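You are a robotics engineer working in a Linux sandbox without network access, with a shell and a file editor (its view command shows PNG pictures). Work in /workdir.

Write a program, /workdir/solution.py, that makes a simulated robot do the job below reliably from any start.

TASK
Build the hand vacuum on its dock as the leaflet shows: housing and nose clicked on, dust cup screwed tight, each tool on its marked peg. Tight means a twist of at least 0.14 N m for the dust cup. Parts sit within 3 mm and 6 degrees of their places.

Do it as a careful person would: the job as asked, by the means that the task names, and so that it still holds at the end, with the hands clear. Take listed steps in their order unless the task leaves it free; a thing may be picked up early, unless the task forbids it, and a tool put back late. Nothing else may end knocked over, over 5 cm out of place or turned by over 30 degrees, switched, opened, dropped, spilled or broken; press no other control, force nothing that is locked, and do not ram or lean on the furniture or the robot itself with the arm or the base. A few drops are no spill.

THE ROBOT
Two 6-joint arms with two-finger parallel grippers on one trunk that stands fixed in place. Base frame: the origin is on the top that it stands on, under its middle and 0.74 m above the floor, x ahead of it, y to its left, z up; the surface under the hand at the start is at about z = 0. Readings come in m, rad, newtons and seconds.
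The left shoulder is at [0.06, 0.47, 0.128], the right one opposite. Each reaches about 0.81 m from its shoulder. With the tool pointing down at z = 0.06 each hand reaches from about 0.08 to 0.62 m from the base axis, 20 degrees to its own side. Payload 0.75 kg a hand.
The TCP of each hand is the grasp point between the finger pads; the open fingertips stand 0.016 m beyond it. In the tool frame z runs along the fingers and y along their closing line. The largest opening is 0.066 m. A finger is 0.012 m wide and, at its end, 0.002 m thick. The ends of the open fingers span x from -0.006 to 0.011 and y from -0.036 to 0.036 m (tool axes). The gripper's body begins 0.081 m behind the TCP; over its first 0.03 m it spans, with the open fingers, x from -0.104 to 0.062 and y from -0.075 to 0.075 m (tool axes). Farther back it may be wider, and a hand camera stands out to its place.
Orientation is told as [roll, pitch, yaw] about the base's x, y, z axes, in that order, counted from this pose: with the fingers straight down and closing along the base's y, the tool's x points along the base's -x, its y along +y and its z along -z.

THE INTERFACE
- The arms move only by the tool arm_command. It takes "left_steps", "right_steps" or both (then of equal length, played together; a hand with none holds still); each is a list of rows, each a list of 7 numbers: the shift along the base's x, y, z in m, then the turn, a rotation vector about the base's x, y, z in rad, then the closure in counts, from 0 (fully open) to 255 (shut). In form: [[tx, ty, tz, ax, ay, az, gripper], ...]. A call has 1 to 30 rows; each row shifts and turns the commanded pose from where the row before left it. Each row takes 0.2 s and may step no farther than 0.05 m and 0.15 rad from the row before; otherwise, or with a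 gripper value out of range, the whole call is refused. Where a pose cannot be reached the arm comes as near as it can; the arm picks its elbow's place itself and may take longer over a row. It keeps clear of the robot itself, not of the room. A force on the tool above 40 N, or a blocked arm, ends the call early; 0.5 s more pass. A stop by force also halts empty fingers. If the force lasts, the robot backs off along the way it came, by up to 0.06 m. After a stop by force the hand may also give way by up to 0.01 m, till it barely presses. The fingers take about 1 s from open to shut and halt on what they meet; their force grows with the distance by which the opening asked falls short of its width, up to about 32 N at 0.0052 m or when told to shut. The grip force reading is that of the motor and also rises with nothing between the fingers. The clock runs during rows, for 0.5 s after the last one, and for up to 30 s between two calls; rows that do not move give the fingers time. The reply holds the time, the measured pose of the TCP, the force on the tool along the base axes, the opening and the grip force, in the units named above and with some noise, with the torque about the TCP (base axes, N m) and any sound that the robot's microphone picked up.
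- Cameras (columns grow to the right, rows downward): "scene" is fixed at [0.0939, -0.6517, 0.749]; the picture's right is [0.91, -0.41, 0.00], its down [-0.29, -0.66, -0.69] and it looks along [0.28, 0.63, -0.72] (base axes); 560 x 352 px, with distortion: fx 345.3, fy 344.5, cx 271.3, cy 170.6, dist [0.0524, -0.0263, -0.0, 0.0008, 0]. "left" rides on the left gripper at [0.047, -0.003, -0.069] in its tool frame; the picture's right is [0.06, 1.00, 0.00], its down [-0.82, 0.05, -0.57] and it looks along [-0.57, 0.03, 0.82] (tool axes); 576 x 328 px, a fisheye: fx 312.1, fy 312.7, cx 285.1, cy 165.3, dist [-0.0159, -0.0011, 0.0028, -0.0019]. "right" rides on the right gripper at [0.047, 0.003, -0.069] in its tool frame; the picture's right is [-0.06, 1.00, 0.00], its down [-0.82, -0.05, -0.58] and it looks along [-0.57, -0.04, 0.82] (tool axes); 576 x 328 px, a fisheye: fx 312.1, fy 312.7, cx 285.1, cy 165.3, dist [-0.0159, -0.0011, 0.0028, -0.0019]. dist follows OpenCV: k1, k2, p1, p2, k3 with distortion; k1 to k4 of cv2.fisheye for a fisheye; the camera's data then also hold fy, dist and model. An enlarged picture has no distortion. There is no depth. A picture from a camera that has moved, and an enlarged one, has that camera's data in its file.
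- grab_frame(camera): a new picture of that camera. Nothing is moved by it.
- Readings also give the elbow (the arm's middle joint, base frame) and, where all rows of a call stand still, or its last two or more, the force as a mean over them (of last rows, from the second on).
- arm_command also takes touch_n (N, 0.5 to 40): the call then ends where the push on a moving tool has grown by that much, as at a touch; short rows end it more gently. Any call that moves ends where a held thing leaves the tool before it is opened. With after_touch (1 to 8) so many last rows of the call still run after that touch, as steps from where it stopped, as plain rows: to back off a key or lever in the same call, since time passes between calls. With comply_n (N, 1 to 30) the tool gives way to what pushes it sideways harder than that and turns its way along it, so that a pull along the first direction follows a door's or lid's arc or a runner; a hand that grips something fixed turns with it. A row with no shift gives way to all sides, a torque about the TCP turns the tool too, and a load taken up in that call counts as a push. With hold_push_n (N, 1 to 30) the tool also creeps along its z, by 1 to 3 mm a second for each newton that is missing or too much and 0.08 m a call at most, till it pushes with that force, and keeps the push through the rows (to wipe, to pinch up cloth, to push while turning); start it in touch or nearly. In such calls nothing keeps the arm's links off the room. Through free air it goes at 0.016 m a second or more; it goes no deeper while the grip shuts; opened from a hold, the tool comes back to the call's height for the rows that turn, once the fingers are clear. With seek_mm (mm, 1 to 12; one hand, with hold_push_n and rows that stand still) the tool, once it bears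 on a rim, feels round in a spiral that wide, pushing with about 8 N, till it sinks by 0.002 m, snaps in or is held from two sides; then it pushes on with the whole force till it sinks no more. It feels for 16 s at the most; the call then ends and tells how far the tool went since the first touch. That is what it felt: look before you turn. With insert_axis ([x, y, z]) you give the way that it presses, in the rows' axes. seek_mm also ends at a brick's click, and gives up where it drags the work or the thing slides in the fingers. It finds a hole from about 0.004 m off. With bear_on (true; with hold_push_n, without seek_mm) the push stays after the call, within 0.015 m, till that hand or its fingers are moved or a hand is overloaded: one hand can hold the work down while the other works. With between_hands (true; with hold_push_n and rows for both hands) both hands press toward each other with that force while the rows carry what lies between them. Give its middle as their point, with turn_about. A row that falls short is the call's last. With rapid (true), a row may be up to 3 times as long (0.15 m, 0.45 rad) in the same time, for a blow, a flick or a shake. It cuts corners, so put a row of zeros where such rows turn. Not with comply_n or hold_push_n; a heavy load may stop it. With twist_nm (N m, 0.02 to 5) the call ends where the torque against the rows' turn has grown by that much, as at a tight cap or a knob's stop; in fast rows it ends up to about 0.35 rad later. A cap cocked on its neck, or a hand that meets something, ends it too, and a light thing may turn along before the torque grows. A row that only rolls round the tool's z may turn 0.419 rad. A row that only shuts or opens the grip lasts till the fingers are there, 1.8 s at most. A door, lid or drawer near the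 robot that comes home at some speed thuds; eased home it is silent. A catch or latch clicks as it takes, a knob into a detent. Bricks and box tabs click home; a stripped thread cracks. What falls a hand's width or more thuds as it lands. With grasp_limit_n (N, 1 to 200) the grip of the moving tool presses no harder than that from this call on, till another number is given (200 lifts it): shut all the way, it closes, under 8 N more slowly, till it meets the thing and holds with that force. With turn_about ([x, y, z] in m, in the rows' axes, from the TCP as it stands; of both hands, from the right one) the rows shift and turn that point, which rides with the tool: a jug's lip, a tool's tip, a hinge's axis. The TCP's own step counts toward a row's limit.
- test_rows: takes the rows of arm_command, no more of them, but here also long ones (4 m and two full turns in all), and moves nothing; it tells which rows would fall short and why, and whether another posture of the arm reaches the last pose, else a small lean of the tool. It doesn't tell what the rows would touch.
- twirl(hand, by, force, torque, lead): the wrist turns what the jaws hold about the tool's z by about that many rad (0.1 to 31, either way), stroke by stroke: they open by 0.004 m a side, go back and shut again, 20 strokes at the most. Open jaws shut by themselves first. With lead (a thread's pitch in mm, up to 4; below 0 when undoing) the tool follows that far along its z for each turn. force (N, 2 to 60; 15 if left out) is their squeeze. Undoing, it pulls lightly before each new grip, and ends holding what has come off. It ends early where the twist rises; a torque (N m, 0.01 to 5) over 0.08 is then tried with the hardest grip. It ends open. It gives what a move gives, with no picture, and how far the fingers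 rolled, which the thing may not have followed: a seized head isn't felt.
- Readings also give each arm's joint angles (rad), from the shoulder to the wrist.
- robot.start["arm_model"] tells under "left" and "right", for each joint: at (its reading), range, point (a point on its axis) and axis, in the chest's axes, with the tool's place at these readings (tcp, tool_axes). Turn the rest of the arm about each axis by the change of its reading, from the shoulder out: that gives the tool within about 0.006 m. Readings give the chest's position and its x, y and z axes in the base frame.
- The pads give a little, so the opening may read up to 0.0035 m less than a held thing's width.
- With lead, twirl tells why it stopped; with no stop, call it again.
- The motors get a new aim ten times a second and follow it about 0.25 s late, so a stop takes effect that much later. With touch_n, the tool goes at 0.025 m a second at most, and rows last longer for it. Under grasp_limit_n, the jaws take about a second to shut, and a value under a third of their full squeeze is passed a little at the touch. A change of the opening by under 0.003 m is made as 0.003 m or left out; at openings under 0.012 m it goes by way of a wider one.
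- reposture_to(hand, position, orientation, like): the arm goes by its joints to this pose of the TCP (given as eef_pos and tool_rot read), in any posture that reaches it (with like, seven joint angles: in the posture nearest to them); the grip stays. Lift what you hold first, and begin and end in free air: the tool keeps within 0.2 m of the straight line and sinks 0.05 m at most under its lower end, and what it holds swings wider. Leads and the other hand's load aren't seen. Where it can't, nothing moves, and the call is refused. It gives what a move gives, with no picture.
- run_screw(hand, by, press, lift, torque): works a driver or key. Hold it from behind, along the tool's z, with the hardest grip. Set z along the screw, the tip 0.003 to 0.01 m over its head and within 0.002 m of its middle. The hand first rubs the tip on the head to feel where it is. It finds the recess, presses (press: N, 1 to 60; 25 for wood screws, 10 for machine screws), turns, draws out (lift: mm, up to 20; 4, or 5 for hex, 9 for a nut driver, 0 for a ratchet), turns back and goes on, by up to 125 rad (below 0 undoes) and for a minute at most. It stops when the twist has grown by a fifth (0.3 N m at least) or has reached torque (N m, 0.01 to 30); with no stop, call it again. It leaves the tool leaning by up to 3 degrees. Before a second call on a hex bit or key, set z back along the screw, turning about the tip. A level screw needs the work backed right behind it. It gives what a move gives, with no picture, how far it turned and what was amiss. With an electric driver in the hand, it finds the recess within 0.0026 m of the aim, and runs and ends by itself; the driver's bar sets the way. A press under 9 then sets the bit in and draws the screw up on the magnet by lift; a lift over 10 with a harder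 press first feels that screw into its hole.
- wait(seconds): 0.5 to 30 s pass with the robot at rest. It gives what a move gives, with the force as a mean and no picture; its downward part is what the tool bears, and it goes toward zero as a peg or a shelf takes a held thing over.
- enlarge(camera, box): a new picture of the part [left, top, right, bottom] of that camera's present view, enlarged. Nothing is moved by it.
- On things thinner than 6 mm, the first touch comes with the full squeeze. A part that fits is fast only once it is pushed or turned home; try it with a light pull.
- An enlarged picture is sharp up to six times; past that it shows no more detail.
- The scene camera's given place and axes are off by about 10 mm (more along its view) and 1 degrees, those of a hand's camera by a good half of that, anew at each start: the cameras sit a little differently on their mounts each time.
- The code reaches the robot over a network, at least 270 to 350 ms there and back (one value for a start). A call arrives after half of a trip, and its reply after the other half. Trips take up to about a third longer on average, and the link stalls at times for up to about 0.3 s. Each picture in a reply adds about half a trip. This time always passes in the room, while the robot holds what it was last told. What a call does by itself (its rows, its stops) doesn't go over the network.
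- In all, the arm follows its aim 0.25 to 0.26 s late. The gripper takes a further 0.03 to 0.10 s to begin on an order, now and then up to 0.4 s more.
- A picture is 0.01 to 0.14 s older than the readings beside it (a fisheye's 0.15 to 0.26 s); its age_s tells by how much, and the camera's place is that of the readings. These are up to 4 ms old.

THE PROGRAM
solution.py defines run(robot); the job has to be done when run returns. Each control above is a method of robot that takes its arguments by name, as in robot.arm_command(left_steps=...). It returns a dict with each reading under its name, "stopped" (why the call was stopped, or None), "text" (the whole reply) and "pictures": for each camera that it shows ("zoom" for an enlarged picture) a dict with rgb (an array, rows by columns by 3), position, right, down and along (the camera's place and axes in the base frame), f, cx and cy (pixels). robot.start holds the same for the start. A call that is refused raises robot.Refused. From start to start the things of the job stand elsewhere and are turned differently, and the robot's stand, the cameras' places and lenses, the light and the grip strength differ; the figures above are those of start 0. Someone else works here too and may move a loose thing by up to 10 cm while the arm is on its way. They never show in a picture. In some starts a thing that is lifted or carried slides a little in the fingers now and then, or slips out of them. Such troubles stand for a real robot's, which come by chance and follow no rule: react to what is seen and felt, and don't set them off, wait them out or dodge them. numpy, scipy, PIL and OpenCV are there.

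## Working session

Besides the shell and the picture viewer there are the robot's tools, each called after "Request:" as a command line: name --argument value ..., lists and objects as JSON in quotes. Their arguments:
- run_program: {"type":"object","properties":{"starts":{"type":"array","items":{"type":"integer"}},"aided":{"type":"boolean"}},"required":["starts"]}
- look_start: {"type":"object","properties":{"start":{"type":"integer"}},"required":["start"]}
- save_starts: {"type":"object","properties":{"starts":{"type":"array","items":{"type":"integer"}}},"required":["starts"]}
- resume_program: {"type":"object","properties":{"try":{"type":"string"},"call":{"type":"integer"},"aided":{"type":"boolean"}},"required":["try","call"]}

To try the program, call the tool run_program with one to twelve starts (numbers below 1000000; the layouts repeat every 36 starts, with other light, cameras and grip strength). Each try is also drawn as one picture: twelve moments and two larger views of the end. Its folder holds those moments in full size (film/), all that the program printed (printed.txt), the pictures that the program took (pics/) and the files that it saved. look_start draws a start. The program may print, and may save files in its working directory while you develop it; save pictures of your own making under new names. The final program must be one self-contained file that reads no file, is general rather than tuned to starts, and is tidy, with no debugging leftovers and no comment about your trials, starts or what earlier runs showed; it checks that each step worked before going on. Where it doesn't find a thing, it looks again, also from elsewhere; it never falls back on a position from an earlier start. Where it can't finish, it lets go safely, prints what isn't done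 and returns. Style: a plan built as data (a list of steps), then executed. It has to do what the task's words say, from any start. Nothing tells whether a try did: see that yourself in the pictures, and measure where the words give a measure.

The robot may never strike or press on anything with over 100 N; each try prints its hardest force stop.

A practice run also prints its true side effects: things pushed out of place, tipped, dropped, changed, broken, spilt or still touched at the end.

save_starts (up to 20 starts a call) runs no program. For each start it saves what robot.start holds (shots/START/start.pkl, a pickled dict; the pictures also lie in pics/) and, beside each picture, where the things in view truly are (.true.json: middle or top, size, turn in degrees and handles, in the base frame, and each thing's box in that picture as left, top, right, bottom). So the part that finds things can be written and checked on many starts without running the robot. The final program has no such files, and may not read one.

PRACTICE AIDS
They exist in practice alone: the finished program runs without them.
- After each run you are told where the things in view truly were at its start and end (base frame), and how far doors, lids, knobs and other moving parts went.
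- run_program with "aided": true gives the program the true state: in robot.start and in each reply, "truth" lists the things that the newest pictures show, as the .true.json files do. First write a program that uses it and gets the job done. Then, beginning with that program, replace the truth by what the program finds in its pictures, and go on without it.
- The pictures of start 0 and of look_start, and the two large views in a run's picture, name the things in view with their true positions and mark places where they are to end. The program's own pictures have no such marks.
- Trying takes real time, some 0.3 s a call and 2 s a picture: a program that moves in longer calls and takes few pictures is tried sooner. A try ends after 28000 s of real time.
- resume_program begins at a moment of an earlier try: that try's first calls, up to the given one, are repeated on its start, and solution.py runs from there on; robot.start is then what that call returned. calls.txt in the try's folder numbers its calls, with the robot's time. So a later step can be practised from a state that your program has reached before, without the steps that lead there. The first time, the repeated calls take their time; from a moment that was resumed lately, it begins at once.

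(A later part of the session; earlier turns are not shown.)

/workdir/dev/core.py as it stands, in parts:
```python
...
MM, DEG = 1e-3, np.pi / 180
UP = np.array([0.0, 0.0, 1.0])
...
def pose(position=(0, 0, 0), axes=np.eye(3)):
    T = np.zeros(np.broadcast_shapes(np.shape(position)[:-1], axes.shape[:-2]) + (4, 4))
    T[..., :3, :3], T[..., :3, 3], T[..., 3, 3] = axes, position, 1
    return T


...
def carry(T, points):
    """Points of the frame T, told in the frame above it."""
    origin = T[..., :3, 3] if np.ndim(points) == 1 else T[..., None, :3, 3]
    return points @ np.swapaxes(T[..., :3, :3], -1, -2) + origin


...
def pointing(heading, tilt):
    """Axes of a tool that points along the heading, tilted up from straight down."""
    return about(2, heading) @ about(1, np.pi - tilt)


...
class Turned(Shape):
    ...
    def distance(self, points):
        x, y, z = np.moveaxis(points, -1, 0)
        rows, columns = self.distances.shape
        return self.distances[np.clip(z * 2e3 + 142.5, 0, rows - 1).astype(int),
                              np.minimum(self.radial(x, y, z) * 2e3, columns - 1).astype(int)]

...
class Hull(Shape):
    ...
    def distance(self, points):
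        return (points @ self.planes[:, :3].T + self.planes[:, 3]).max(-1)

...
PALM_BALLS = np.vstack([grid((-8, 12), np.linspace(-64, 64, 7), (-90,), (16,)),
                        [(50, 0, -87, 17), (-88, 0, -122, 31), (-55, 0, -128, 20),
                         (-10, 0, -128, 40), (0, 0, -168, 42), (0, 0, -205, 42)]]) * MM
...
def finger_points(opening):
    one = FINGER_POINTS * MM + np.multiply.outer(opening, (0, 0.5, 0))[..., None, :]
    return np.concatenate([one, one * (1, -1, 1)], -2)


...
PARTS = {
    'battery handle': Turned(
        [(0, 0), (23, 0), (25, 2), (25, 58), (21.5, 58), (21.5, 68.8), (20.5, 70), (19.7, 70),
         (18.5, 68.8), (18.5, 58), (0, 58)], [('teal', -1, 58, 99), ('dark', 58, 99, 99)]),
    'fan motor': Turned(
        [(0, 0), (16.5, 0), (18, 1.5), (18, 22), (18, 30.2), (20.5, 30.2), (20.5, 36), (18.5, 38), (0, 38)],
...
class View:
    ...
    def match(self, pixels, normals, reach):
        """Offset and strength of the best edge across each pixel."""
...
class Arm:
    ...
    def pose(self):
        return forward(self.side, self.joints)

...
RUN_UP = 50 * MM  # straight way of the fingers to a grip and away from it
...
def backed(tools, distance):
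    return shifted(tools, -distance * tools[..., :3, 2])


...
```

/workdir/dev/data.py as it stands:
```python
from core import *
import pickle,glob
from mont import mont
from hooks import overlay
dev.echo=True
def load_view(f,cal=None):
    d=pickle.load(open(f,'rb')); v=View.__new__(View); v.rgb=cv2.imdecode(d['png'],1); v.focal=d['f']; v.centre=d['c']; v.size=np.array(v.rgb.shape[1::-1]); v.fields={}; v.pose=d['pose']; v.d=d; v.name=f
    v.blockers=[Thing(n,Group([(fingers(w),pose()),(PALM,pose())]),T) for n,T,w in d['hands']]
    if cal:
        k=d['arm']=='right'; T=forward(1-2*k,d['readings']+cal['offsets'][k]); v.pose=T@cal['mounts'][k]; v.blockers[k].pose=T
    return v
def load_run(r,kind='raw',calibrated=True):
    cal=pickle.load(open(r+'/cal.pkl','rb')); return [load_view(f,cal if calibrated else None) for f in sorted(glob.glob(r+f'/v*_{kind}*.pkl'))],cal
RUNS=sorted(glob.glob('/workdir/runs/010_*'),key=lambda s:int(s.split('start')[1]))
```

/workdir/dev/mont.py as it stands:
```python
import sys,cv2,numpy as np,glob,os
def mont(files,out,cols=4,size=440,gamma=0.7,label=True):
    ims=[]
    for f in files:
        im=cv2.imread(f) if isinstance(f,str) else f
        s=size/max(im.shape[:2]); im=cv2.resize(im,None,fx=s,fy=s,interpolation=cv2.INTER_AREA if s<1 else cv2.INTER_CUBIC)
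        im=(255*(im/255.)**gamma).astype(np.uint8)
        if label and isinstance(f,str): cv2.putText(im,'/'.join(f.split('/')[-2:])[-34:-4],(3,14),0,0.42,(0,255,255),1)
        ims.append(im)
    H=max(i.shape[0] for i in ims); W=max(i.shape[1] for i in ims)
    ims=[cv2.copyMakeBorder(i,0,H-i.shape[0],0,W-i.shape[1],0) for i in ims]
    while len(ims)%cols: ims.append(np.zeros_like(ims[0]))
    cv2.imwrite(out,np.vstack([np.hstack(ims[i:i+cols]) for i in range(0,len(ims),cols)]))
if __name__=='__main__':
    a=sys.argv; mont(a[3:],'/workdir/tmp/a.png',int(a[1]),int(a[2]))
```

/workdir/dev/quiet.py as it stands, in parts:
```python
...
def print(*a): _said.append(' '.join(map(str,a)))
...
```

```bash
cd /workdir; grep -v "follow\|kept\|checkpoint\|  spot\|stops so far" runs/017_start79/log.txt | awk '$1>=640' | cut -c1-180 | sed 's/  */ /g' | head -50; grep -v "follow\|kept\|checkpoint\|  spot\|stops so far" runs/017_start74/log.txt | grep -B6 -A2 "holds the right" | cut -c1-150 | sed 's/  */ /g' | head -20
```

```text
 640 1357 173 in hand 0.54 moved [-0.1 -0. -1.7 0.1 -1.2 0. ] width 0.0254
 640 1357 173 over 0.84
 643 1366 173 in hand 0.5 moved [ 0.1 -0. -0.1 -0.4 0.3 -0.2] width 0.0254
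 644 1368 173 sink 4.5 off [-0.1 1.4 2.6 0.7 -0.3 -0.3] [-0.06 0.2 0.67 0.03 0.06 -0.03]
 645 1370 173 sink -6.0 off [-0. 0. -1.3 0.1 -0.7 -0.2] [-1.47 1.07 13.94 0.21 0.11 -0.01]
 652 1383 174 look wide nozzle [('wide', 41, 0.82, 100), ('wide', 40, 0.8, 100), ('wide', 40, 0.8, 100), ('wide', 11, 0.26, 100), ('wide', 11, 0.26, 100), ('wide', 10, 0.22, 100)
 652 1383 174 fit [[0.47 0.45]] [0.34 0.1624 0.0242] 99.5
 652 1383 174 plan 26.39 left tilt 90 [0.3543 0.1353 0.029 ]
 655 1389 175 reach wide nozzle left score 0.55 share 0.67 [ 0. -0.8 -1. -0.5 -0.2 -0.1]
 657 1394 175 settle [ 0.5 -1.2 0.9 -0.2 0. -0.1]
 658 1395 175 shut 0.027 for 0.026000000000000002 32.8
 660 1397 175 in hand 0.49 moved [-2. -0.1 -2.7 -2.4 -0.8 0.3] width 0.027
 660 1397 175 over inf
 660 1397 175 ##### TROUBLE the wide nozzle cannot be set down with this grip
 660 1397 175 at [('carry_out', 2029), ('put', 2150), ('set_down', 1922), ('carry_over', 1884)]
 663 1402 175 in hand 0.47 moved [ 0. -0. -0.1 0.2 0. 0. ] width 0.027
 663 1402 176 over inf
 663 1402 176 over inf
 663 1402 176 ##### TROUBLE the wide nozzle cannot be set down with this grip
 663 1402 176 at [('carry_out', 2026), ('recover', 2042), ('free', 1948), ('put_aside', 1938), ('set_down', 1922), ('carry_over', 1884)]
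 666 1407 176 in hand 0.48 moved [0. 0. 0. 0.1 0. 0. ] width 0.027
 666 1407 176 over inf
 666 1407 176 over inf
 666 1407 176 ##### TROUBLE the wide nozzle cannot be set down with this grip
 666 1407 176 at [('carry_out', 2026), ('recover', 2042), ('free', 1948), ('put_aside', 1938), ('set_down', 1922), ('carry_over', 1884)]
 666 1407 176 peak MB 797
 666 1407 176 Traceback (most recent call last):
 File "solution.py", line 1934, in put_aside
 self.set_down(arm, places, bothers)
 ~~~~~~~~~~~~~^^^^^^^^^^^^^^^^^^^^^^
 File "solution.py", line 1922, in set_down
 place = self.carry_over(arm, turned, LIFT, np.repeat(bothers, len(turned) // len(places)) if np.ndim(bothers) else 0)
 File "solution.py", line 1884, in carry_over
 raise NoWay(f'the {arm.load.name} cannot be set down with this grip')
<run_path>.NoWay: the wide nozzle cannot be set down with this grip
During handling of the above exception, another exception occurred:
Traceback (most recent call last):
 File "solution.py", line 2026, in carry_out
 self.recover()
 ~~~~~~~~~~~~^^
 File "solution.py", line 2042, in recover
 self.hands.free(arm)
 ~~~~~~~~~~~~~~~^^^^^
 File "solution.py", line 1948, in free
 return self.put_aside(arm)
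 ~~~~~~~~~~~~~~^^^^^
 File "solution.py", line 1938, in put_aside
 self.set_down(arm, [resting(part.name, own, spot, self.cell.floors).pose for spot in spots for own in axes])
 ~~~~~~~~~~~~~^^^^^^^^^^^^^^^^^^^^^^^^^^^^^^^^^^^^^^^^^^^^^^^^^^^^^^^^^^^^^^^^^^^^^^^^^^^^^^^^^^^^^^^^^^^^^^^
 File "solution.py", line 1922, in set_down
1049 2114 253 fit [[0.45 0.6 ]] [ 0.4352 -0.3632 0.0243] 99.8
1049 2114 254 plan 25.9 right tilt 105 [ 0.4543 -0.3353 0.029 ]
1052 2120 255 reach wide nozzle right score 0.6 share 0.67 [ 0.5 -0.7 -0.7 -0.6 0.1 0. ]
1054 2124 255 settle [ 2.5 6.4 -1.2 0.3 0.2 0.3]
1055 2126 255 settle [ 1.8 5.3 -2.1 0.4 0.1 0.1]
1056 2128 255 settle [ 0.7 4.8 -2.2 0.3 0.3 0.1]
1056 2128 255 ##### TROUBLE something holds the right arm back
1056 2128 255 at [('carry_out', 2029), ('put', 2147), ('take', 1848), ('reach_for', 1838), ('settle', 935)]
1056 2128 255 peak MB 758
--
 ~~~~~~~~~~~~~~^^^^^^^^^^^^^^^^^^
 File "solution.py", line 1838, in reach_for
 arm.settle(thing.pose @ grip.pose, within=(1.2, 1.5, 2), rounds=2)
 ~~~~~~~~~~^^^^^^^^^^^^^^^^^^^^^^^^^^^^^^^^^^^^^^^^^^^^^^^^^^^^^^^^
 File "solution.py", line 935, in settle
 raise Trouble(f'something holds the {self.name} arm back')
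<run_path>.Trouble: something holds the right arm back

During handling of the above exception, another exception occurred:
```

```bash
cd /workdir; grep "peak MB" runs/017_*/log.txt | grep -v "log(" | awk '{print $1,$NF}' | tr '\n' ' '; cat > dev/t_drift.py <<'EOF'
import re,sys,glob,numpy as np
for f in sys.argv[1:]:
    R={'left':[],'right':[]}
    for l in open(f+'/log.txt'):
        m=re.match(r'\s*(\d+)\s+\d+\s+\d+\s+follow (\w+) \d+ \[(.*)\]',l)
        if m: R[m[2]].append([int(m[1]),*map(float,m[3].split())])
    for a,r in R.items():
        r=np.array(r); print(f[-7:],a,' | '.join(' '.join('%.0f'%v for v in np.median(c[:,1:],0)) for c in np.array_split(r,6)))
EOF
echo; python3 dev/t_drift.py runs/017_start{73,74,76,81,84,86}
```

```text
runs/017_start73/log.txt: 658 runs/017_start74/log.txt:1056 758 runs/017_start76/log.txt: 686 runs/017_start77/log.txt: 565 runs/017_start79/log.txt: 797 runs/017_start81/log.txt: 720 runs/017_start84/log.txt: 667 runs/017_start86/log.txt: 784 
start73 left -3 -5 3 1 -2 -1 | -1 2 1 0 -3 1 | -2 2 -1 -1 1 1 | -4 1 -2 2 -1 -3 | -3 -2 0 3 2 -5 | 2 -8 6 -2 -2 4
start73 right -0 -4 2 0 -1 -2 | 3 -7 4 0 -2 2 | 2 0 2 2 4 -0 | -1 -1 4 1 0 -5 | 0 3 -1 0 1 0 | 0 1 2 0 -2 -1
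start74 left -1 -4 4 -1 -4 -1 | 0 2 2 -1 -4 2 | -1 4 1 -1 -3 0 | -0 1 -10 -3 4 4 | -2 0 -3 0 2 -1 | -2 -1 1 -1 -5 -4
start74 right -1 -2 4 -1 -2 -2 | -3 -3 1 -1 2 -6 | -5 -1 -2 -2 4 -5 | -4 -3 -2 -5 5 -2 | -7 -5 1 -3 6 -4 | -7 -7 3 0 6 -6
start76 left 1 -4 0 -0 2 -2 | 0 -3 1 -1 1 -1 | -1 0 0 0 1 0 | 1 0 2 0 2 1 | 2 -5 -1 2 0 4 | 1 -4 1 1 1 -4
start76 right -0 -5 2 -2 -1 -2 | 1 -4 -2 -2 1 0 | 2 -7 3 -1 1 3 | 1 -11 12 2 -8 -2 | 0 -3 8 0 -5 -2 | -1 -6 9 -2 -5 5
start81 left 1 -3 1 -1 -1 3 | 0 -3 1 1 -1 1 | 1 -0 -0 -2 0 0 | 0 2 -5 2 -1 -4 | 2 0 -11 -1 3 1 | 1 -4 6 -1 -2 -2
start81 right -2 -6 -2 2 2 -1 | 1 0 -1 -2 3 -3 | 0 -4 3 0 -1 3 | 0 -4 0 -0 -2 3 | -2 -2 6 -0 -4 3 | -4 -6 4 0 -2 -4
start84 left 0 -2 0 -2 0 -1 | 1 3 -3 0 -1 -2 | 0 4 -2 3 1 -5 | 2 5 -3 0 -5 0 | 1 2 1 -2 -4 -6 | 0 1 0 0 -7 -1
start84 right -5 -4 4 0 -3 -5 | 0 -4 3 -2 -2 -2 | 2 4 -1 -0 -1 1 | -2 3 -6 1 2 -1 | 2 5 -6 -2 4 0 | -2 -1 -2 2 1 -2
start86 left -1 1 -1 0 1 0 | -2 2 -1 0 -0 -4 | 0 2 -2 -1 2 -0 | -0 -1 0 0 -1 -1 | -0 -2 2 -1 -6 -2 | -1 6 0 1 -2 -4
start86 right 3 -2 2 -2 -3 1 | -1 -1 2 0 -1 -3 | -1 0 4 -1 -3 -3 | -2 2 3 -2 -4 -5 | -0 3 4 -2 -5 -4 | -0 3 -0 -2 -2 -3
```

```bash
cd /workdir/dev; cat > t_band.py <<'EOF'
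from data import *
shape=PARTS['wide nozzle']
for height in (10,11,12,13,14):
  for depth in (8,10,11):
    o=[]
    for tilt in (37.5,45,52.5,60):
        axes=pointing(0*DEG,tilt*DEG); T=pose((height*UP-axes@(3,0,depth))*MM,axes)
        way=backed(T[None],np.linspace(0,RUN_UP,9)[:,None]); shut=shape.distance(carry(T,finger_points(26*MM))).min()
        op=[o for o in np.minimum(np.arange(12,30,4)+26,66) if shape.distance(carry(way,finger_points(o*MM))).min()>4.4*MM]
        low=carry(T,finger_points(26*MM))[:,2].min(); palm=(carry(T,PALM_BALLS[:,:3])[:,2]-PALM_BALLS[:,3]).min()
        o.append('%4.1f op%s tip%4.1f palm%3.0f'%(shut*1e3,op[0] if op else '--',low*1e3,palm*1e3))
    print(height,depth,' | '.join(o))
EOF
python3 t_band.py
```

```text
10 8 -4.6 op54 tip-0.6 palm 40 | -2.0 op46 tip-0.6 palm 27 | -0.5 op38 tip-0.4 palm 14 | -0.5 op38 tip-0.1 palm -0
10 10 -3.8 op54 tip 1.0 palm 41 | -1.6 op42 tip 0.8 palm 28 | -0.5 op38 tip 0.8 palm 15 | -0.5 op38 tip 0.9 palm  1
10 11 -3.6 op50 tip 1.8 palm 42 | -2.0 op42 tip 1.5 palm 29 | -0.5 op38 tip 1.4 palm 15 | -0.5 op38 tip 1.4 palm  1
11 8 -4.9 op54 tip 0.4 palm 41 | -2.2 op46 tip 0.4 palm 28 | -1.0 op38 tip 0.6 palm 15 | -0.5 op38 tip 0.9 palm  1
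11 10 -4.1 op50 tip 2.0 palm 42 | -2.5 op42 tip 1.8 palm 29 | -0.5 op38 tip 1.8 palm 16 | -0.5 op38 tip 1.9 palm  2
11 11 -3.7 op50 tip 2.8 palm 43 | -2.5 op42 tip 2.5 palm 30 | -0.5 op38 tip 2.4 palm 16 | -0.5 op38 tip 2.4 palm  2
12 8 -5.2 op54 tip 1.4 palm 42 | -2.5 op46 tip 1.4 palm 29 | -1.1 op38 tip 1.6 palm 16 | -0.5 op38 tip 1.9 palm  2
12 10 -4.0 op50 tip 3.0 palm 43 | -2.7 op42 tip 2.8 palm 30 | -0.5 op38 tip 2.8 palm 17 | -0.5 op38 tip 2.9 palm  3
12 11 -4.0 op50 tip 3.8 palm 44 | -2.6 op42 tip 3.5 palm 31 | -1.0 op38 tip 3.4 palm 17 | -0.5 op38 tip 3.4 palm  3
13 8 -5.0 op54 tip 2.4 palm 43 | -3.3 op46 tip 2.4 palm 30 | -1.5 op42 tip 2.6 palm 17 | -0.7 op38 tip 2.9 palm  3
13 10 -4.4 op54 tip 4.0 palm 44 | -3.0 op46 tip 3.8 palm 31 | -1.0 op42 tip 3.8 palm 18 | -0.5 op38 tip 3.9 palm  4
13 11 -4.3 op50 tip 4.8 palm 45 | -3.0 op46 tip 4.5 palm 32 | -1.4 op38 tip 4.4 palm 18 | -0.5 op38 tip 4.4 palm  4
14 8 -5.3 op54 tip 3.4 palm 44 | -3.6 op46 tip 3.4 palm 31 | -1.8 op42 tip 3.6 palm 18 | -1.0 op38 tip 3.9 palm  4
14 10 -4.7 op54 tip 5.0 palm 45 | -3.3 op46 tip 4.8 palm 32 | -1.6 op42 tip 4.8 palm 19 | -1.0 op38 tip 4.9 palm  5
14 11 -5.1 op54 tip 5.8 palm 46 | -3.2 op46 tip 5.5 palm 33 | -1.5 op42 tip 5.4 palm 19 | -1.1 op38 tip 5.4 palm  5
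```

```bash
cd /workdir; wc -l src/*; ls dev tmp | head -100
```

```text
   187 src/a_geometry.py
   330 src/b_shapes.py
   256 src/c_vision.py
   194 src/d_arm.py
   180 src/e_cell.py
    85 src/f_calibration.py
   217 src/g_finding.py
   180 src/h_grips.py
   178 src/i_eyes.py
   143 src/j_hands.py
   304 src/k_job.py
  2254 total
dev:
__pycache__
build.py
calib_fit.py
calib_model.py
colstat.py
core.py
data.py
dockfit.py
dry.py
exp_a.py
exp_b.py
exp_survey.py
fake.py
fingfit.py
fit_prof.py
fric.py
gt.py
hooks.py
init_poses.py
leaffit.py
lib.py
mont.py
prof0.py
prof1.py
quiet.py
rough.py
sim.py
t_band.py
t_close.py
t_drift.py
t_edge.py
t_find.py
t_foam.py
t_mem.py
t_roll.py
t_why.py
t_wide.py
t_yaw.py
vis.py

tmp:
a.png
b.png
cal37.pkl
cal48.pkl
cal55.pkl
cal56.pkl
calib.pkl
ed.py
f1.txt
f2.txt
f_battery.png
f_dust.png
f_dusting.png
f_fan.png
f_foam.png
f_mesh.png
f_motor.png
f_nose.png
f_pleated.png
f_slot.png
f_wide.png
gt.pkl
gt_10_battery.jpg
gt_10_dust.jpg
gt_10_dusting.jpg
gt_10_fan.jpg
gt_10_foam.jpg
gt_10_mesh.jpg
gt_10_motor.jpg
gt_10_nose.jpg
gt_10_pleated.jpg
gt_10_slot.jpg
gt_10_wide.jpg
gt_14_battery.jpg
gt_14_dust.jpg
gt_14_dusting.jpg
gt_14_fan.jpg
gt_14_foam.jpg
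gt_14_mesh.jpg
gt_14_motor.jpg
gt_14_nose.jpg
gt_14_pleated.jpg
gt_14_slot.jpg
gt_14_wide.jpg
gt_17_battery.jpg
gt_17_dust.jpg
gt_17_dusting.jpg
gt_17_fan.jpg
gt_17_foam.jpg
gt_17_mesh.jpg
gt_17_motor.jpg
gt_17_nose.jpg
gt_17_pleated.jpg
gt_17_slot.jpg
gt_17_wide.jpg
gt_21_battery.jpg
gt_21_dust.jpg
gt_21_dusting.jpg
```

```bash
cd /workdir; cat src/a_geometry* src/b_shapes*
```

```text
"""Builds the hand vacuum on its dock.

The hand cameras calibrate the arms on the dock and find the parts by fitting their
shapes to the edges in the pictures. PLAN lists the leaflet's steps. Each part is
taken (and set down again where no grip suits both ends), lined up over its place
under the eyes of both hands, put on, and looked at before the next step begins.
Lengths are in metres, except in the tables of shapes, which are in millimetres.
"""
import itertools
from collections import namedtuple
from contextlib import suppress
from copy import copy
from dataclasses import dataclass
from functools import cache, cached_property

import cv2
import numpy as np
from scipy.optimize import least_squares
from scipy.spatial import ConvexHull
from scipy.spatial.distance import cdist
from scipy.spatial.transform import Rotation
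from hooks import log, keep, dev  #DEV

cv2.setNumThreads(1)
MM, DEG = 1e-3, np.pi / 180
UP = np.array([0.0, 0.0, 1.0])
ORIGIN, NOTHING = np.zeros(3), np.zeros((0, 3))
RANDOM = np.random.default_rng(0)


class Trouble(Exception):
    """A move or a look did not go as it should."""


class Stopped(Trouble):
    """The robot ended a move early."""


class Unseen(Trouble):
    """A picture does not show a thing where it was thought to be."""


class NoWay(Trouble):
    """No free way leads to a posture. Nothing has moved."""


# ---------------------------------------------------------------- geometry

def norm(v):
    return np.sqrt(np.square(v).sum(-1))


def unit(v):
    return np.asarray(v) / (norm(v)[..., None] + 1e-12)


def wrap(angle, period=2 * np.pi):
    return (angle + period / 2) % period - period / 2


def grid(*axes):
    return np.array(list(itertools.product(*axes)), float)


def turn(vector):
    return Rotation.from_rotvec(vector).as_matrix()


def turn_of(axes):
    return Rotation.from_matrix(axes).as_rotvec()


def about(axis, angle):
    """Rotations about the coordinate axis 0, 1 or 2."""
    i, j = (axis + 1) % 3, (axis + 2) % 3
    R = np.zeros(np.shape(angle) + (3, 3))
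    R[..., axis, axis] = 1
    R[..., i, i] = R[..., j, j] = np.cos(angle)
    R[..., j, i] = np.sin(angle)
    R[..., i, j] = -R[..., j, i]
    return R


def pose(position=(0, 0, 0), axes=np.eye(3)):
    T = np.zeros(np.broadcast_shapes(np.shape(position)[:-1], axes.shape[:-2]) + (4, 4))
    T[..., :3, :3], T[..., :3, 3], T[..., 3, 3] = axes, position, 1
    return T


def invert(T):
    return np.linalg.inv(T)


def carry(T, points):
    """Points of the frame T, told in the frame above it."""
    origin = T[..., :3, 3] if np.ndim(points) == 1 else T[..., None, :3, 3]
    return points @ np.swapaxes(T[..., :3, :3], -1, -2) + origin


def local(T, points):
    return (points - T[:3, 3]) @ T[:3, :3]


def shifted(T, shift):
    return pose(T[..., :3, 3] + shift, T[..., :3, :3])


def nudged(T, step, pivot):
    """T turned by step[3:] about the pivot and shifted by step[:3]."""
    R = turn(step[3:])
    return pose(pivot + step[:3] + R @ (T[:3, 3] - pivot), R @ T[:3, :3])


def gap(goal, now, point=ORIGIN):
    """Shift of the point and turn that lead from one pose to the other."""
    return np.r_[carry(goal, point) - carry(now, point), turn_of(goal[:3, :3] @ now[:3, :3].T)]


def pointing(heading, tilt):
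    """Axes of a tool that points along the heading, tilted up from straight down."""
    return about(2, heading) @ about(1, np.pi - tilt)


def lean(T):
    return np.arccos(np.clip(T[..., 2, 2], -1, 1))


def yaw(T):
    return np.arctan2(T[..., 1, 0], T[..., 0, 0])


def level(T):
    return pose(T[:3, 3], about(2, yaw(T)))


# ---------------------------------------------------------------- kinematics

LOWEST = np.array([-3.0, -1.7, 0.15, -2.95, 0.25, -2.95])
HIGHEST = np.array([3.0, 1.17, 3.0, 2.95, 2.1, 2.95])
UPPER_ARM, FOREARM, HAND = np.array([0.06, 0.0, 0.3]), 0.3, 0.2


def shoulder(side):
    return np.array([0.06, 0.47 * side, 0.128])


def links(side, q):
    """Tool pose, elbow, wrist and joint axes. Side is 1 for the left arm, -1 for the right."""
    waist = about(2, -side * q[..., 0])
    elbow = shoulder(side) + waist @ about(1, q[..., 1]) @ UPPER_ARM
    forearm = waist @ about(1, q[..., 1] + q[..., 2]) @ about(2, -side * q[..., 3])
    wrist = elbow + FOREARM * forearm[..., 2]
    tool = forearm @ about(1, q[..., 4]) @ about(2, -side * q[..., 5])
    axes = np.stack([-side * waist[..., 2], waist[..., 1], waist[..., 1],
                     -side * forearm[..., 2], forearm[..., 1], -side * tool[..., 2]], -2)
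    return pose(wrist + HAND * tool[..., 2], tool), elbow, wrist, axes


def forward(side, q):
    return links(side, q)[0]


def jacobian(side, q, point=ORIGIN):
    tool, elbow, wrist, axes = links(side, q)
    pivots = np.array([shoulder(side)] * 2 + [elbow] * 2 + [wrist] * 2)
    return np.c_[np.cross(axes, carry(tool, point) - pivots), axes].T


def inverse(side, T):
    """Joint angles for tool poses, NaN where a pose is out of reach."""
    d = T[..., :3, 3] - HAND * T[..., :3, 2] - shoulder(side)
    upper, crank = norm(UPPER_ARM), np.arctan2(UPPER_ARM[0], UPPER_ARM[2])
    cosine = (norm(d) ** 2 - upper ** 2 - FOREARM ** 2) / (2 * upper * FOREARM)
    bend = np.arccos(np.clip(cosine, -1, 1))
    waist = np.arctan2(d[..., 1], d[..., 0])
    lift = (np.arctan2(norm(d[..., :2]), d[..., 2]) - crank
            - np.arctan2(FOREARM * np.sin(bend), upper + FOREARM * cosine))
    M = about(1, -(lift + bend + crank)) @ about(2, -waist) @ T[..., :3, :3]
    q = np.stack([-side * waist, lift, bend + crank,
                  -side * np.arctan2(M[..., 1, 2], M[..., 0, 2]), lean(M),
                  -side * np.arctan2(M[..., 2, 1], -M[..., 2, 0])], -1)
    reached = (abs(cosine) < 0.975) & (q > LOWEST).all(-1) & (q < HIGHEST).all(-1)
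    return np.where(reached[..., None], q, np.nan)


def reachable(q):
    return np.isfinite(q[..., 0])


# ---------------------------------------------------------------- shapes
# A shape tells, in its own frame, which edges an eye sees (as points and tangents),
# which points it hides from an eye, and how far points are from it.

PAINTS = {  # ranges of brightness, red over green, green over blue (logarithms, 0 is the board), roughness
    'plain': [(-0.68, 1.5), (-0.15, 0.15), (-0.2, 0.15)],
    'mesh': [(-0.9, 1.5), (-0.05, 0.05), (-0.12, 0.06), (0.31, 9)],
    'dark': [(-9, -0.52), (-0.2, 0.15), (-0.2, 0.15)],
    'white': [(0.1, 1.5), (-0.06, 0.04), (-0.1, 0.05)],
    'teal': [(-9, 0.3), (-9, -0.16), (-0.3, 0.1)],
    'yellow': [(-9, 0.4), (0.1, 0.48), (0.55, 9)],
    'orange': [(-9, 0.4), (0.42, 9), (0.1, 1.1)],
    'tan': [(-9, -0.2), (0.14, 0.55), (0.1, 0.6)]}
SOFTNESS = 0.15, 0.02, 0.04, 0.2  # of these ranges' ends
SPOT = 6 * MM


class Shape:
    def bound(self, corners):
        self.corners = corners
        self.middle = (corners.min(0) + corners.max(0)) / 2
        self.radius = norm(corners - self.middle).max()

    def sketch(self, eye):
        """A few edge points with tangents and weights, and a few spots with their paints."""
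        points, tangents = self.edges(eye, self.radius / 11)
        return points, tangents, np.ones(len(points)), np.zeros((0, 3)), np.zeros(0, int)


def along_lines(lines, step):
    points, tangents = [np.zeros((0, 3))], [np.zeros((0, 3))]
    for a, b in lines:
        count = max(1, int(norm(b - a) / step + 0.5))
        points.append(a + np.outer((np.arange(count) + 0.5) / count, b - a))
        tangents.append(np.tile(unit(b - a), (count, 1)))
    return np.vstack(points), np.vstack(tangents)


class Turned(Shape):
    """A body of revolution from rings (radius, height[, stretch along y]) round its section."""

    def __init__(self, rings, paints=()):
        self.paints, self.sketches = paints, {}
        self.rings = np.array([(*ring, 0)[:3] for ring in rings], float) * MM
        r, z, stretch = self.rings.T
        self.height, self.round = z.max(), not stretch.any()
        order = np.argsort(z)
        self.stretch = z[order], np.maximum.accumulate(stretch[order])
        section = np.zeros((int(self.height * 1e4) + 22, int(r.max() * 1e4) + 12), np.uint8)
        outline = np.c_[np.where(r > 0, r, -MM), z + MM] * 1e4
        cv2.fillPoly(section, [outline.round().astype(np.int32)], 1)
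        self.solid = cv2.erode(section, np.ones((4, 4), np.uint8)) > 0
        filled = np.maximum.accumulate(section[:, ::-1], 1)[::5, ::-5]
        free = 1 - np.pad(filled, ((140, 140), (0, 140)))
        self.distances = (cv2.distanceTransform(free, cv2.DIST_L2, 5)
                          - cv2.distanceTransform(1 - free, cv2.DIST_L2, 5)) * 0.5 * MM
        self.bound(np.vstack([self.ring(k, np.arange(12) * np.pi / 6) for k in range(len(r))]))

    def ring(self, k, angle):
        r, z, stretch = self.rings[k % len(self.rings)]
        sine = np.sin(angle)
        return np.stack([r * np.cos(angle), r * sine + stretch * np.sign(sine), z + 0 * angle], -1)

    def radial(self, x, y, z):
        return np.hypot(x, y if self.round else np.maximum(abs(y) - np.interp(z, *self.stretch), 0))

    def distance(self, points):
        x, y, z = np.moveaxis(points, -1, 0)
        rows, columns = self.distances.shape
        return self.distances[np.clip(z * 2e3 + 142.5, 0, rows - 1).astype(int),
                              np.minimum(self.radial(x, y, z) * 2e3, columns - 1).astype(int)]

    def hides(self, points, eye):
        ray, offset = unit(eye - points), self.middle - points
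        ahead = (offset * ray).sum(1)
        half = np.sqrt(np.maximum(ahead ** 2 - norm(offset) ** 2 + self.radius ** 2, 0))
        near, far = np.maximum(ahead - half, 0.3 * MM), np.minimum(ahead + half, norm(eye - points))
        hidden = near < far
        t = (near[hidden, None] + np.outer((far - near)[hidden], np.linspace(0, 1, 90) ** 1.3)).astype(np.float32)
        points, ray = points[hidden].astype(np.float32), ray[hidden].astype(np.float32)
        hidden[hidden] = self.fills(*(points[:, k, None] + t * ray[:, k, None] for k in range(3))).any(1)
        return hidden

    def fills(self, x, y, z):
        rows, columns = self.solid.shape
        return self.solid[np.clip(z * 1e4 + 10.5, 0, rows - 1).astype(int),
                          np.minimum(self.radial(x, y, z) * 1e4 + 0.5, columns - 1).astype(int)]

    def sketch(self, eye):
        sight = unit(eye - self.middle)
        heading = np.arctan2(sight[1], sight[0])
        key = round(np.arccos(sight[2]) / 0.12), 0 if self.round else round(heading / 0.2)
        if key not in self.sketches:
            axes = about(2, key[1] * 0.2) @ about(1, key[0] * 0.12)
            self.sketches[key] = *self.outline(axes), *self.painted_spots(axes)
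        points, tangents, weights, spots, paints = self.sketches[key]
        R = about(2, -heading * self.round)
        return points @ R, tangents @ R, weights, spots @ R, paints

    def outline(self, axes):
        """Edges seen against the last of the axes. Those that run together share their weight."""
        points, tangents = self.edges(self.middle + 0.35 * axes[:, 2], SPOT)
        flat, runs = points @ axes[:, :2], tangents @ axes[:, :2]
        apart, ways = flat[:, None] - flat, unit(runs)
        along, across = (apart * ways).sum(2), (apart * ways[:, ::-1] * (1, -1)).sum(2)
        crowd = np.exp(-np.pi * (along / SPOT) ** 2 - (across / (3 * MM)) ** 2) * (ways @ ways.T) ** 4
        return points, tangents, norm(runs) / np.maximum(crowd @ norm(runs), 1)

    def painted_spots(self, axes):
        across = np.arange(-self.radius, self.radius, SPOT)
        depths = np.outer(np.linspace(self.radius, -self.radius, 120), UP)
        rays = self.middle + (grid(across, across, [0])[:, None] + depths) @ axes.T
        hits = self.fills(*np.moveaxis(rays, -1, 0))
        spots = rays[hits.any(1), hits.argmax(1)[hits.any(1)]]
        paints = np.zeros(len(spots), int)
        for name, bottom, top, radius in self.paints:
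            paints[(spots[:, 2] > bottom * MM) & (spots[:, 2] < top * MM)
                   & (self.radial(*spots.T) < radius * MM)] = list(PAINTS).index(name)
        return spots, paints

    def edges(self, eye, step):
        points, tangents, lines = [], [], []
        around = np.linspace(0, 2 * np.pi, 181)
        for k, (r, z, stretch) in enumerate(self.rings):
            if r == 0:
                continue
            count = 2 * max(4, int(np.pi * r / step))
            angle = (np.arange(count) + 0.5) * 2 * np.pi / count
            points.append(self.ring(k, angle))
            tangents.append(np.c_[-np.sin(angle), np.cos(angle), 0 * angle])
            if stretch > step:
                lines += [np.array([(x, -stretch, z), (x, stretch, z)]) for x in (r, -r)]
            rise = self.rings[(k + 1) % len(self.rings)] - self.rings[k]
            if rise[1] > 0.5 * MM and r + rise[0] > 0:
                level = self.rings[k] + rise * (eye[2] - z) / rise[1]
                facing = (eye[0] * np.cos(around) + eye[1] * np.sin(around)
                          - level[0] - level[2] * abs(np.sin(around)))
                for j in np.flatnonzero(facing[:-1] * facing[1:] < 0):
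                    limb = around[j] + around[1] * facing[j] / (facing[j] - facing[j + 1])
                    lines.append((self.ring(k, limb), self.ring(k + 1, limb)))
        straight = along_lines(lines, step)
        points, tangents = np.vstack(points + [straight[0]]), np.vstack(tangents + [straight[1]])
        seen = ~self.hides(points, eye)
        return points[seen], tangents[seen]


class Hull(Shape):
    """A convex body round some corners, with the straight edges that show on it."""

    def __init__(self, corners, lines=()):
        self.bound(np.array(corners, float) * MM)
        self.planes = np.unique(ConvexHull(self.corners).equations.round(6), axis=0)
        self.lines = np.array(lines, float) * MM

    def distance(self, points):
        return (points @ self.planes[:, :3].T + self.planes[:, 3]).max(-1)

    def hides(self, points, eye):
        out = points @ self.planes[:, :3].T + self.planes[:, 3] + 0.5 * MM
        slope = (eye - points) @ self.planes[:, :3].T + 1e-12
        enter = np.where(slope < 0, -out / slope, 0).max(1, initial=0)
        return enter < np.where(slope > 0, -out / slope, 1).min(1, initial=1)

    def edges(self, eye, step):
        return along_lines(self.lines, step)


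class Slab(Hull):
    """A box whose edges are rounded."""

    def __init__(self, length, width, bottom, top, rounding):
        super().__init__(grid((-length / 2, length / 2), (-width / 2, width / 2), (bottom, top)))
        self.rounding = rounding * MM
        self.core = self.corners.max(0) - self.middle - self.rounding

    def hides(self, points, eye):
        return super().hides(points + UP * self.rounding, eye)

    def edges(self, eye, step):
        lines = []
        for k, a, b, way in itertools.product(range(3), *[(1, -1)] * 3):
            run, signs = np.eye(3)[k], np.roll([0, a, b], k)
            centre = self.middle + self.core * signs
            sight = (eye - centre) * (1 - run)
            sine = min(1, self.rounding / norm(sight))
            normal = sine * unit(sight) + way * np.sqrt(1 - sine ** 2) * np.cross(run, unit(sight))
            if (normal * signs).min() >= 0 and normal[2] > -0.5:
                lines.append(centre + self.rounding * normal + np.outer((-1, 1), run * self.core))
        return along_lines(lines, step)


class Group(Shape):
    """Shapes that belong together, each with its pose."""

    def __init__(self, members):
        self.members = members
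        self.bound(np.vstack([carry(T, shape.corners) for shape, T in members]))

    def distance(self, points):
        return np.min([shape.distance(local(T, points)) for shape, T in self.members], 0)

    def hides(self, points, eye, but=None):
        hidden = np.zeros(len(points), bool)
        for k, (shape, T) in enumerate(self.members):
            if k != but:
                hidden |= shape.hides(local(T, points), local(T, eye))
        return hidden

    def edges(self, eye, step):
        points, tangents = [], []
        for k, (shape, T) in enumerate(self.members):
            own, runs = shape.edges(local(T, eye), step)
            seen = ~self.hides(carry(T, own), eye, but=k)
            points.append(carry(T, own[seen]))
            tangents.append(runs[seen] @ T[:3, :3].T)
        return np.vstack(points), np.vstack(tangents)


class Squashed(Shape):
    """A soft shape, pinched to a share of its width along a line."""

    def __init__(self, shape, line, share):
        bulge = share ** -0.17
        self.map = bulge * np.eye(3) + (share - bulge) * np.outer(line, line)
        self.shape, self.back, self.round = shape, np.linalg.inv(self.map), shape.round
        self.bound(shape.corners @ self.map)

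    def distance(self, points):
        return self.shape.distance(points @ self.back)

    def hides(self, points, eye):
        return self.shape.hides(points @ self.back, eye @ self.back)

    def edges(self, eye, step):
        points, tangents = self.shape.edges(eye @ self.back, step)
        return points @ self.map, unit(tangents @ self.map)


@dataclass(eq=False)
class Thing:
    name: str
    shape: Shape
    pose: np.ndarray

    @property
    def centre(self):
        return carry(self.pose, self.shape.middle)

    def at(self, where):
        return Thing(self.name, self.shape, where)


# The gripper, in the tool frame. A finger's y counts from its inner face.
FINGER_LEVELS = [(16, -2, 10, 0, 2), (8, -5, 11, 0.5, 5), (0, -8, 12, 1, 9), (-10, -11, 14, 2, 13),
                 (-21, -15, 17, 3, 18), (-33, -20, 23, 4, 23), (-45, -24, 30, 5, 27),
                 (-58, -28, 28, 6, 29), (-76, -20, 20, 6, 29)]  # z, range of x, range of y
FINGER_POINTS = np.vstack([grid((x0, (x0 + x1) / 2, x1), (y0, y1), (z,))
                           for z, x0, x1, y0, y1 in FINGER_LEVELS])
FINGER = Hull(FINGER_POINTS, [[(8.7, 0, 15.1), (-0.4, -0.2, 14.7)],
                              [(-1.5, 0, 13.8), (-14.2, 3.6, -20.6)],
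                              [(8.7, 1.8, 14.7), (15.6, 17.5, -20.3)]])
PALM = Group([(Hull(grid(*box)), pose()) for box in (
    [(-22, 25), (-77, 77), (-102, -77)], [(-42, 25), (-35, 35), (-230, -102)],
    [(-115, -42), (-25, 25), (-145, -100)])])
PALM_BALLS = np.vstack([grid((-8, 12), np.linspace(-64, 64, 7), (-90,), (16,)),
                        [(50, 0, -87, 17), (-88, 0, -122, 31), (-55, 0, -128, 20),
                         (-10, 0, -128, 40), (0, 0, -168, 42), (0, 0, -205, 42)]]) * MM
WIDEST = 66 * MM


def finger_points(opening):
    one = FINGER_POINTS * MM + np.multiply.outer(opening, (0, 0.5, 0))[..., None, :]
    return np.concatenate([one, one * (1, -1, 1)], -2)


def fingers(opening):
    return Group([(FINGER, pose((0, way * opening / 2, 0), np.diag([1.0, way, 1.0])))
                  for way in (1, -1)])


# The dock: its origin is on the board, its x runs from the socket to the pegs.
SOCKET_AT = np.array([-65, 0, 16]) * MM
PEGS_AT = np.array([(2.15, 8, 16), (47.15, 8, 16), (92.15, 8, 16)]) * MM
SOCKET = Turned([(0, -2), (33, -0.1), (33, 16), (31, 18), (27.6, 18), (25.6, 16), (25.6, 0),
                 (14, 0), (12, 0), (6, 0), (4, 0), (0, 0)])
PEG = Turned([(0, -0.1), (9.5, -0.1), (9.5, 16), (7.5, 18), (0, 18)])
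PLATE = Slab(240, 100, 1.5, 15.9, 4.85)
DOCK = Group([(PLATE, pose()), (SOCKET, pose(SOCKET_AT))] + [(PEG, pose(place)) for place in PEGS_AT])
BOARD_TOP = 12 * MM
BOARD = Slab(320, 780, 0, 12, 0.5)
CARD = [(48, 210, 265), (-96, 210, 3), (-96, -210, 3), (48, -210, 265)]
LEAFLET = Hull(CARD + [(96, 210, 0), (96, -210, 0)], list(zip(CARD, CARD[1:])))

# The parts stand on z = 0. Each has its rings, and paints from one height to another, out to a radius.
PARTS = {
    'battery handle': Turned(
        [(0, 0), (23, 0), (25, 2), (25, 58), (21.5, 58), (21.5, 68.8), (20.5, 70), (19.7, 70),
         (18.5, 68.8), (18.5, 58), (0, 58)], [('teal', -1, 58, 99), ('dark', 58, 99, 99)]),
    'fan motor': Turned(
        [(0, 0), (16.5, 0), (18, 1.5), (18, 22), (18, 30.2), (20.5, 30.2), (20.5, 36), (18.5, 38), (0, 38)],
        [('tan', 22, 30, 99), ('dark', 30, 99, 99), ('plain', 30, 99, 12)]),
    'motor housing': Turned(
        [(23.2, 0), (25, 0), (25, 48), (22, 48), (22, 59), (19.3, 59), (19.3, 48), (5, 48), (5, 80),
         (3.3, 82), (0, 82), (0, 44), (22, 44), (22, 1.2)], [('dark', -1, 59, 99)]),
    'foam filter': Turned(
        [(6.5, 0), (17.4, 0), (18.6, 1.1), (18.6, 20.9), (17.4, 22), (5.5, 22), (5.5, 1.1)], [('yellow', -1, 99, 99)]),
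    'pleated filter': Turned(
        [(7, 0), (16.5, 0), (16.5, 4), (15.9, 4), (13.9, 32), (14.5, 32), (14.5, 35), (13.5, 36), (0, 36),
         (0, 20), (5.5, 20), (5.5, 1.5)], [('orange', -1, 4, 99), ('orange', 32, 99, 99)]),
    'mesh shroud': Turned(
        [(20.6, 0), (21.4, 0), (21.4, 50), (19.4, 52), (0, 52), (0, 50), (19.4, 50), (19.4, 1.2)],
        [('mesh', 10, 42, 99), ('dark', 2, 51, 20)]),
    'dust cup': Turned(
        [(22.4, 0), (25, 0), (25, 11.8), (25, 72), (25, 75), (12, 75), (12, 85.8), (10.8, 87), (9, 87),
         (9, 72), (22.4, 72)], [('teal', -1, 12, 99), ('teal', 72, 99, 99)]),
    'nose cone': Turned(
        [(12.8, 0), (24, 0), (24, 8), (20, 12.5), (9.5, 22), (9.5, 35.2), (8.7, 36), (7, 36), (7, 12.5),
         (12.1, 12.5), (12.1, 0.9)], [('white', -1, 99, 99)]),
    'slot nozzle': Turned(
        [(11, 0), (13, 0), (13, 24), (4.1, 85, 7.1), (2.4, 85, 7.1), (10, 24), (10, 1)], [('dark', -1, 99, 99)]),
    'dusting brush': Turned(
        [(11, 0), (13, 0), (13, 24), (17, 30), (17, 34), (16.2, 34), (17, 52), (10, 52), (10, 24), (10, 1)],
        [('dark', -1, 34, 99), ('tan', 34, 99, 99)]),
    'wide nozzle': Turned(
        [(11, 0), (13, 0), (13, 24), (6.2, 58, 22), (4.6, 58, 22), (10, 24), (10, 1)], [('dark', -1, 99, 99)]),
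}
SOFT = {'foam filter': 2}  # N of grip for what gives between the fingers
LYING = dict(zip(PARTS, (90, 87, 90, 90, 93, 90, 90, 116, 94, 87, 100)))  # degrees from upright
```

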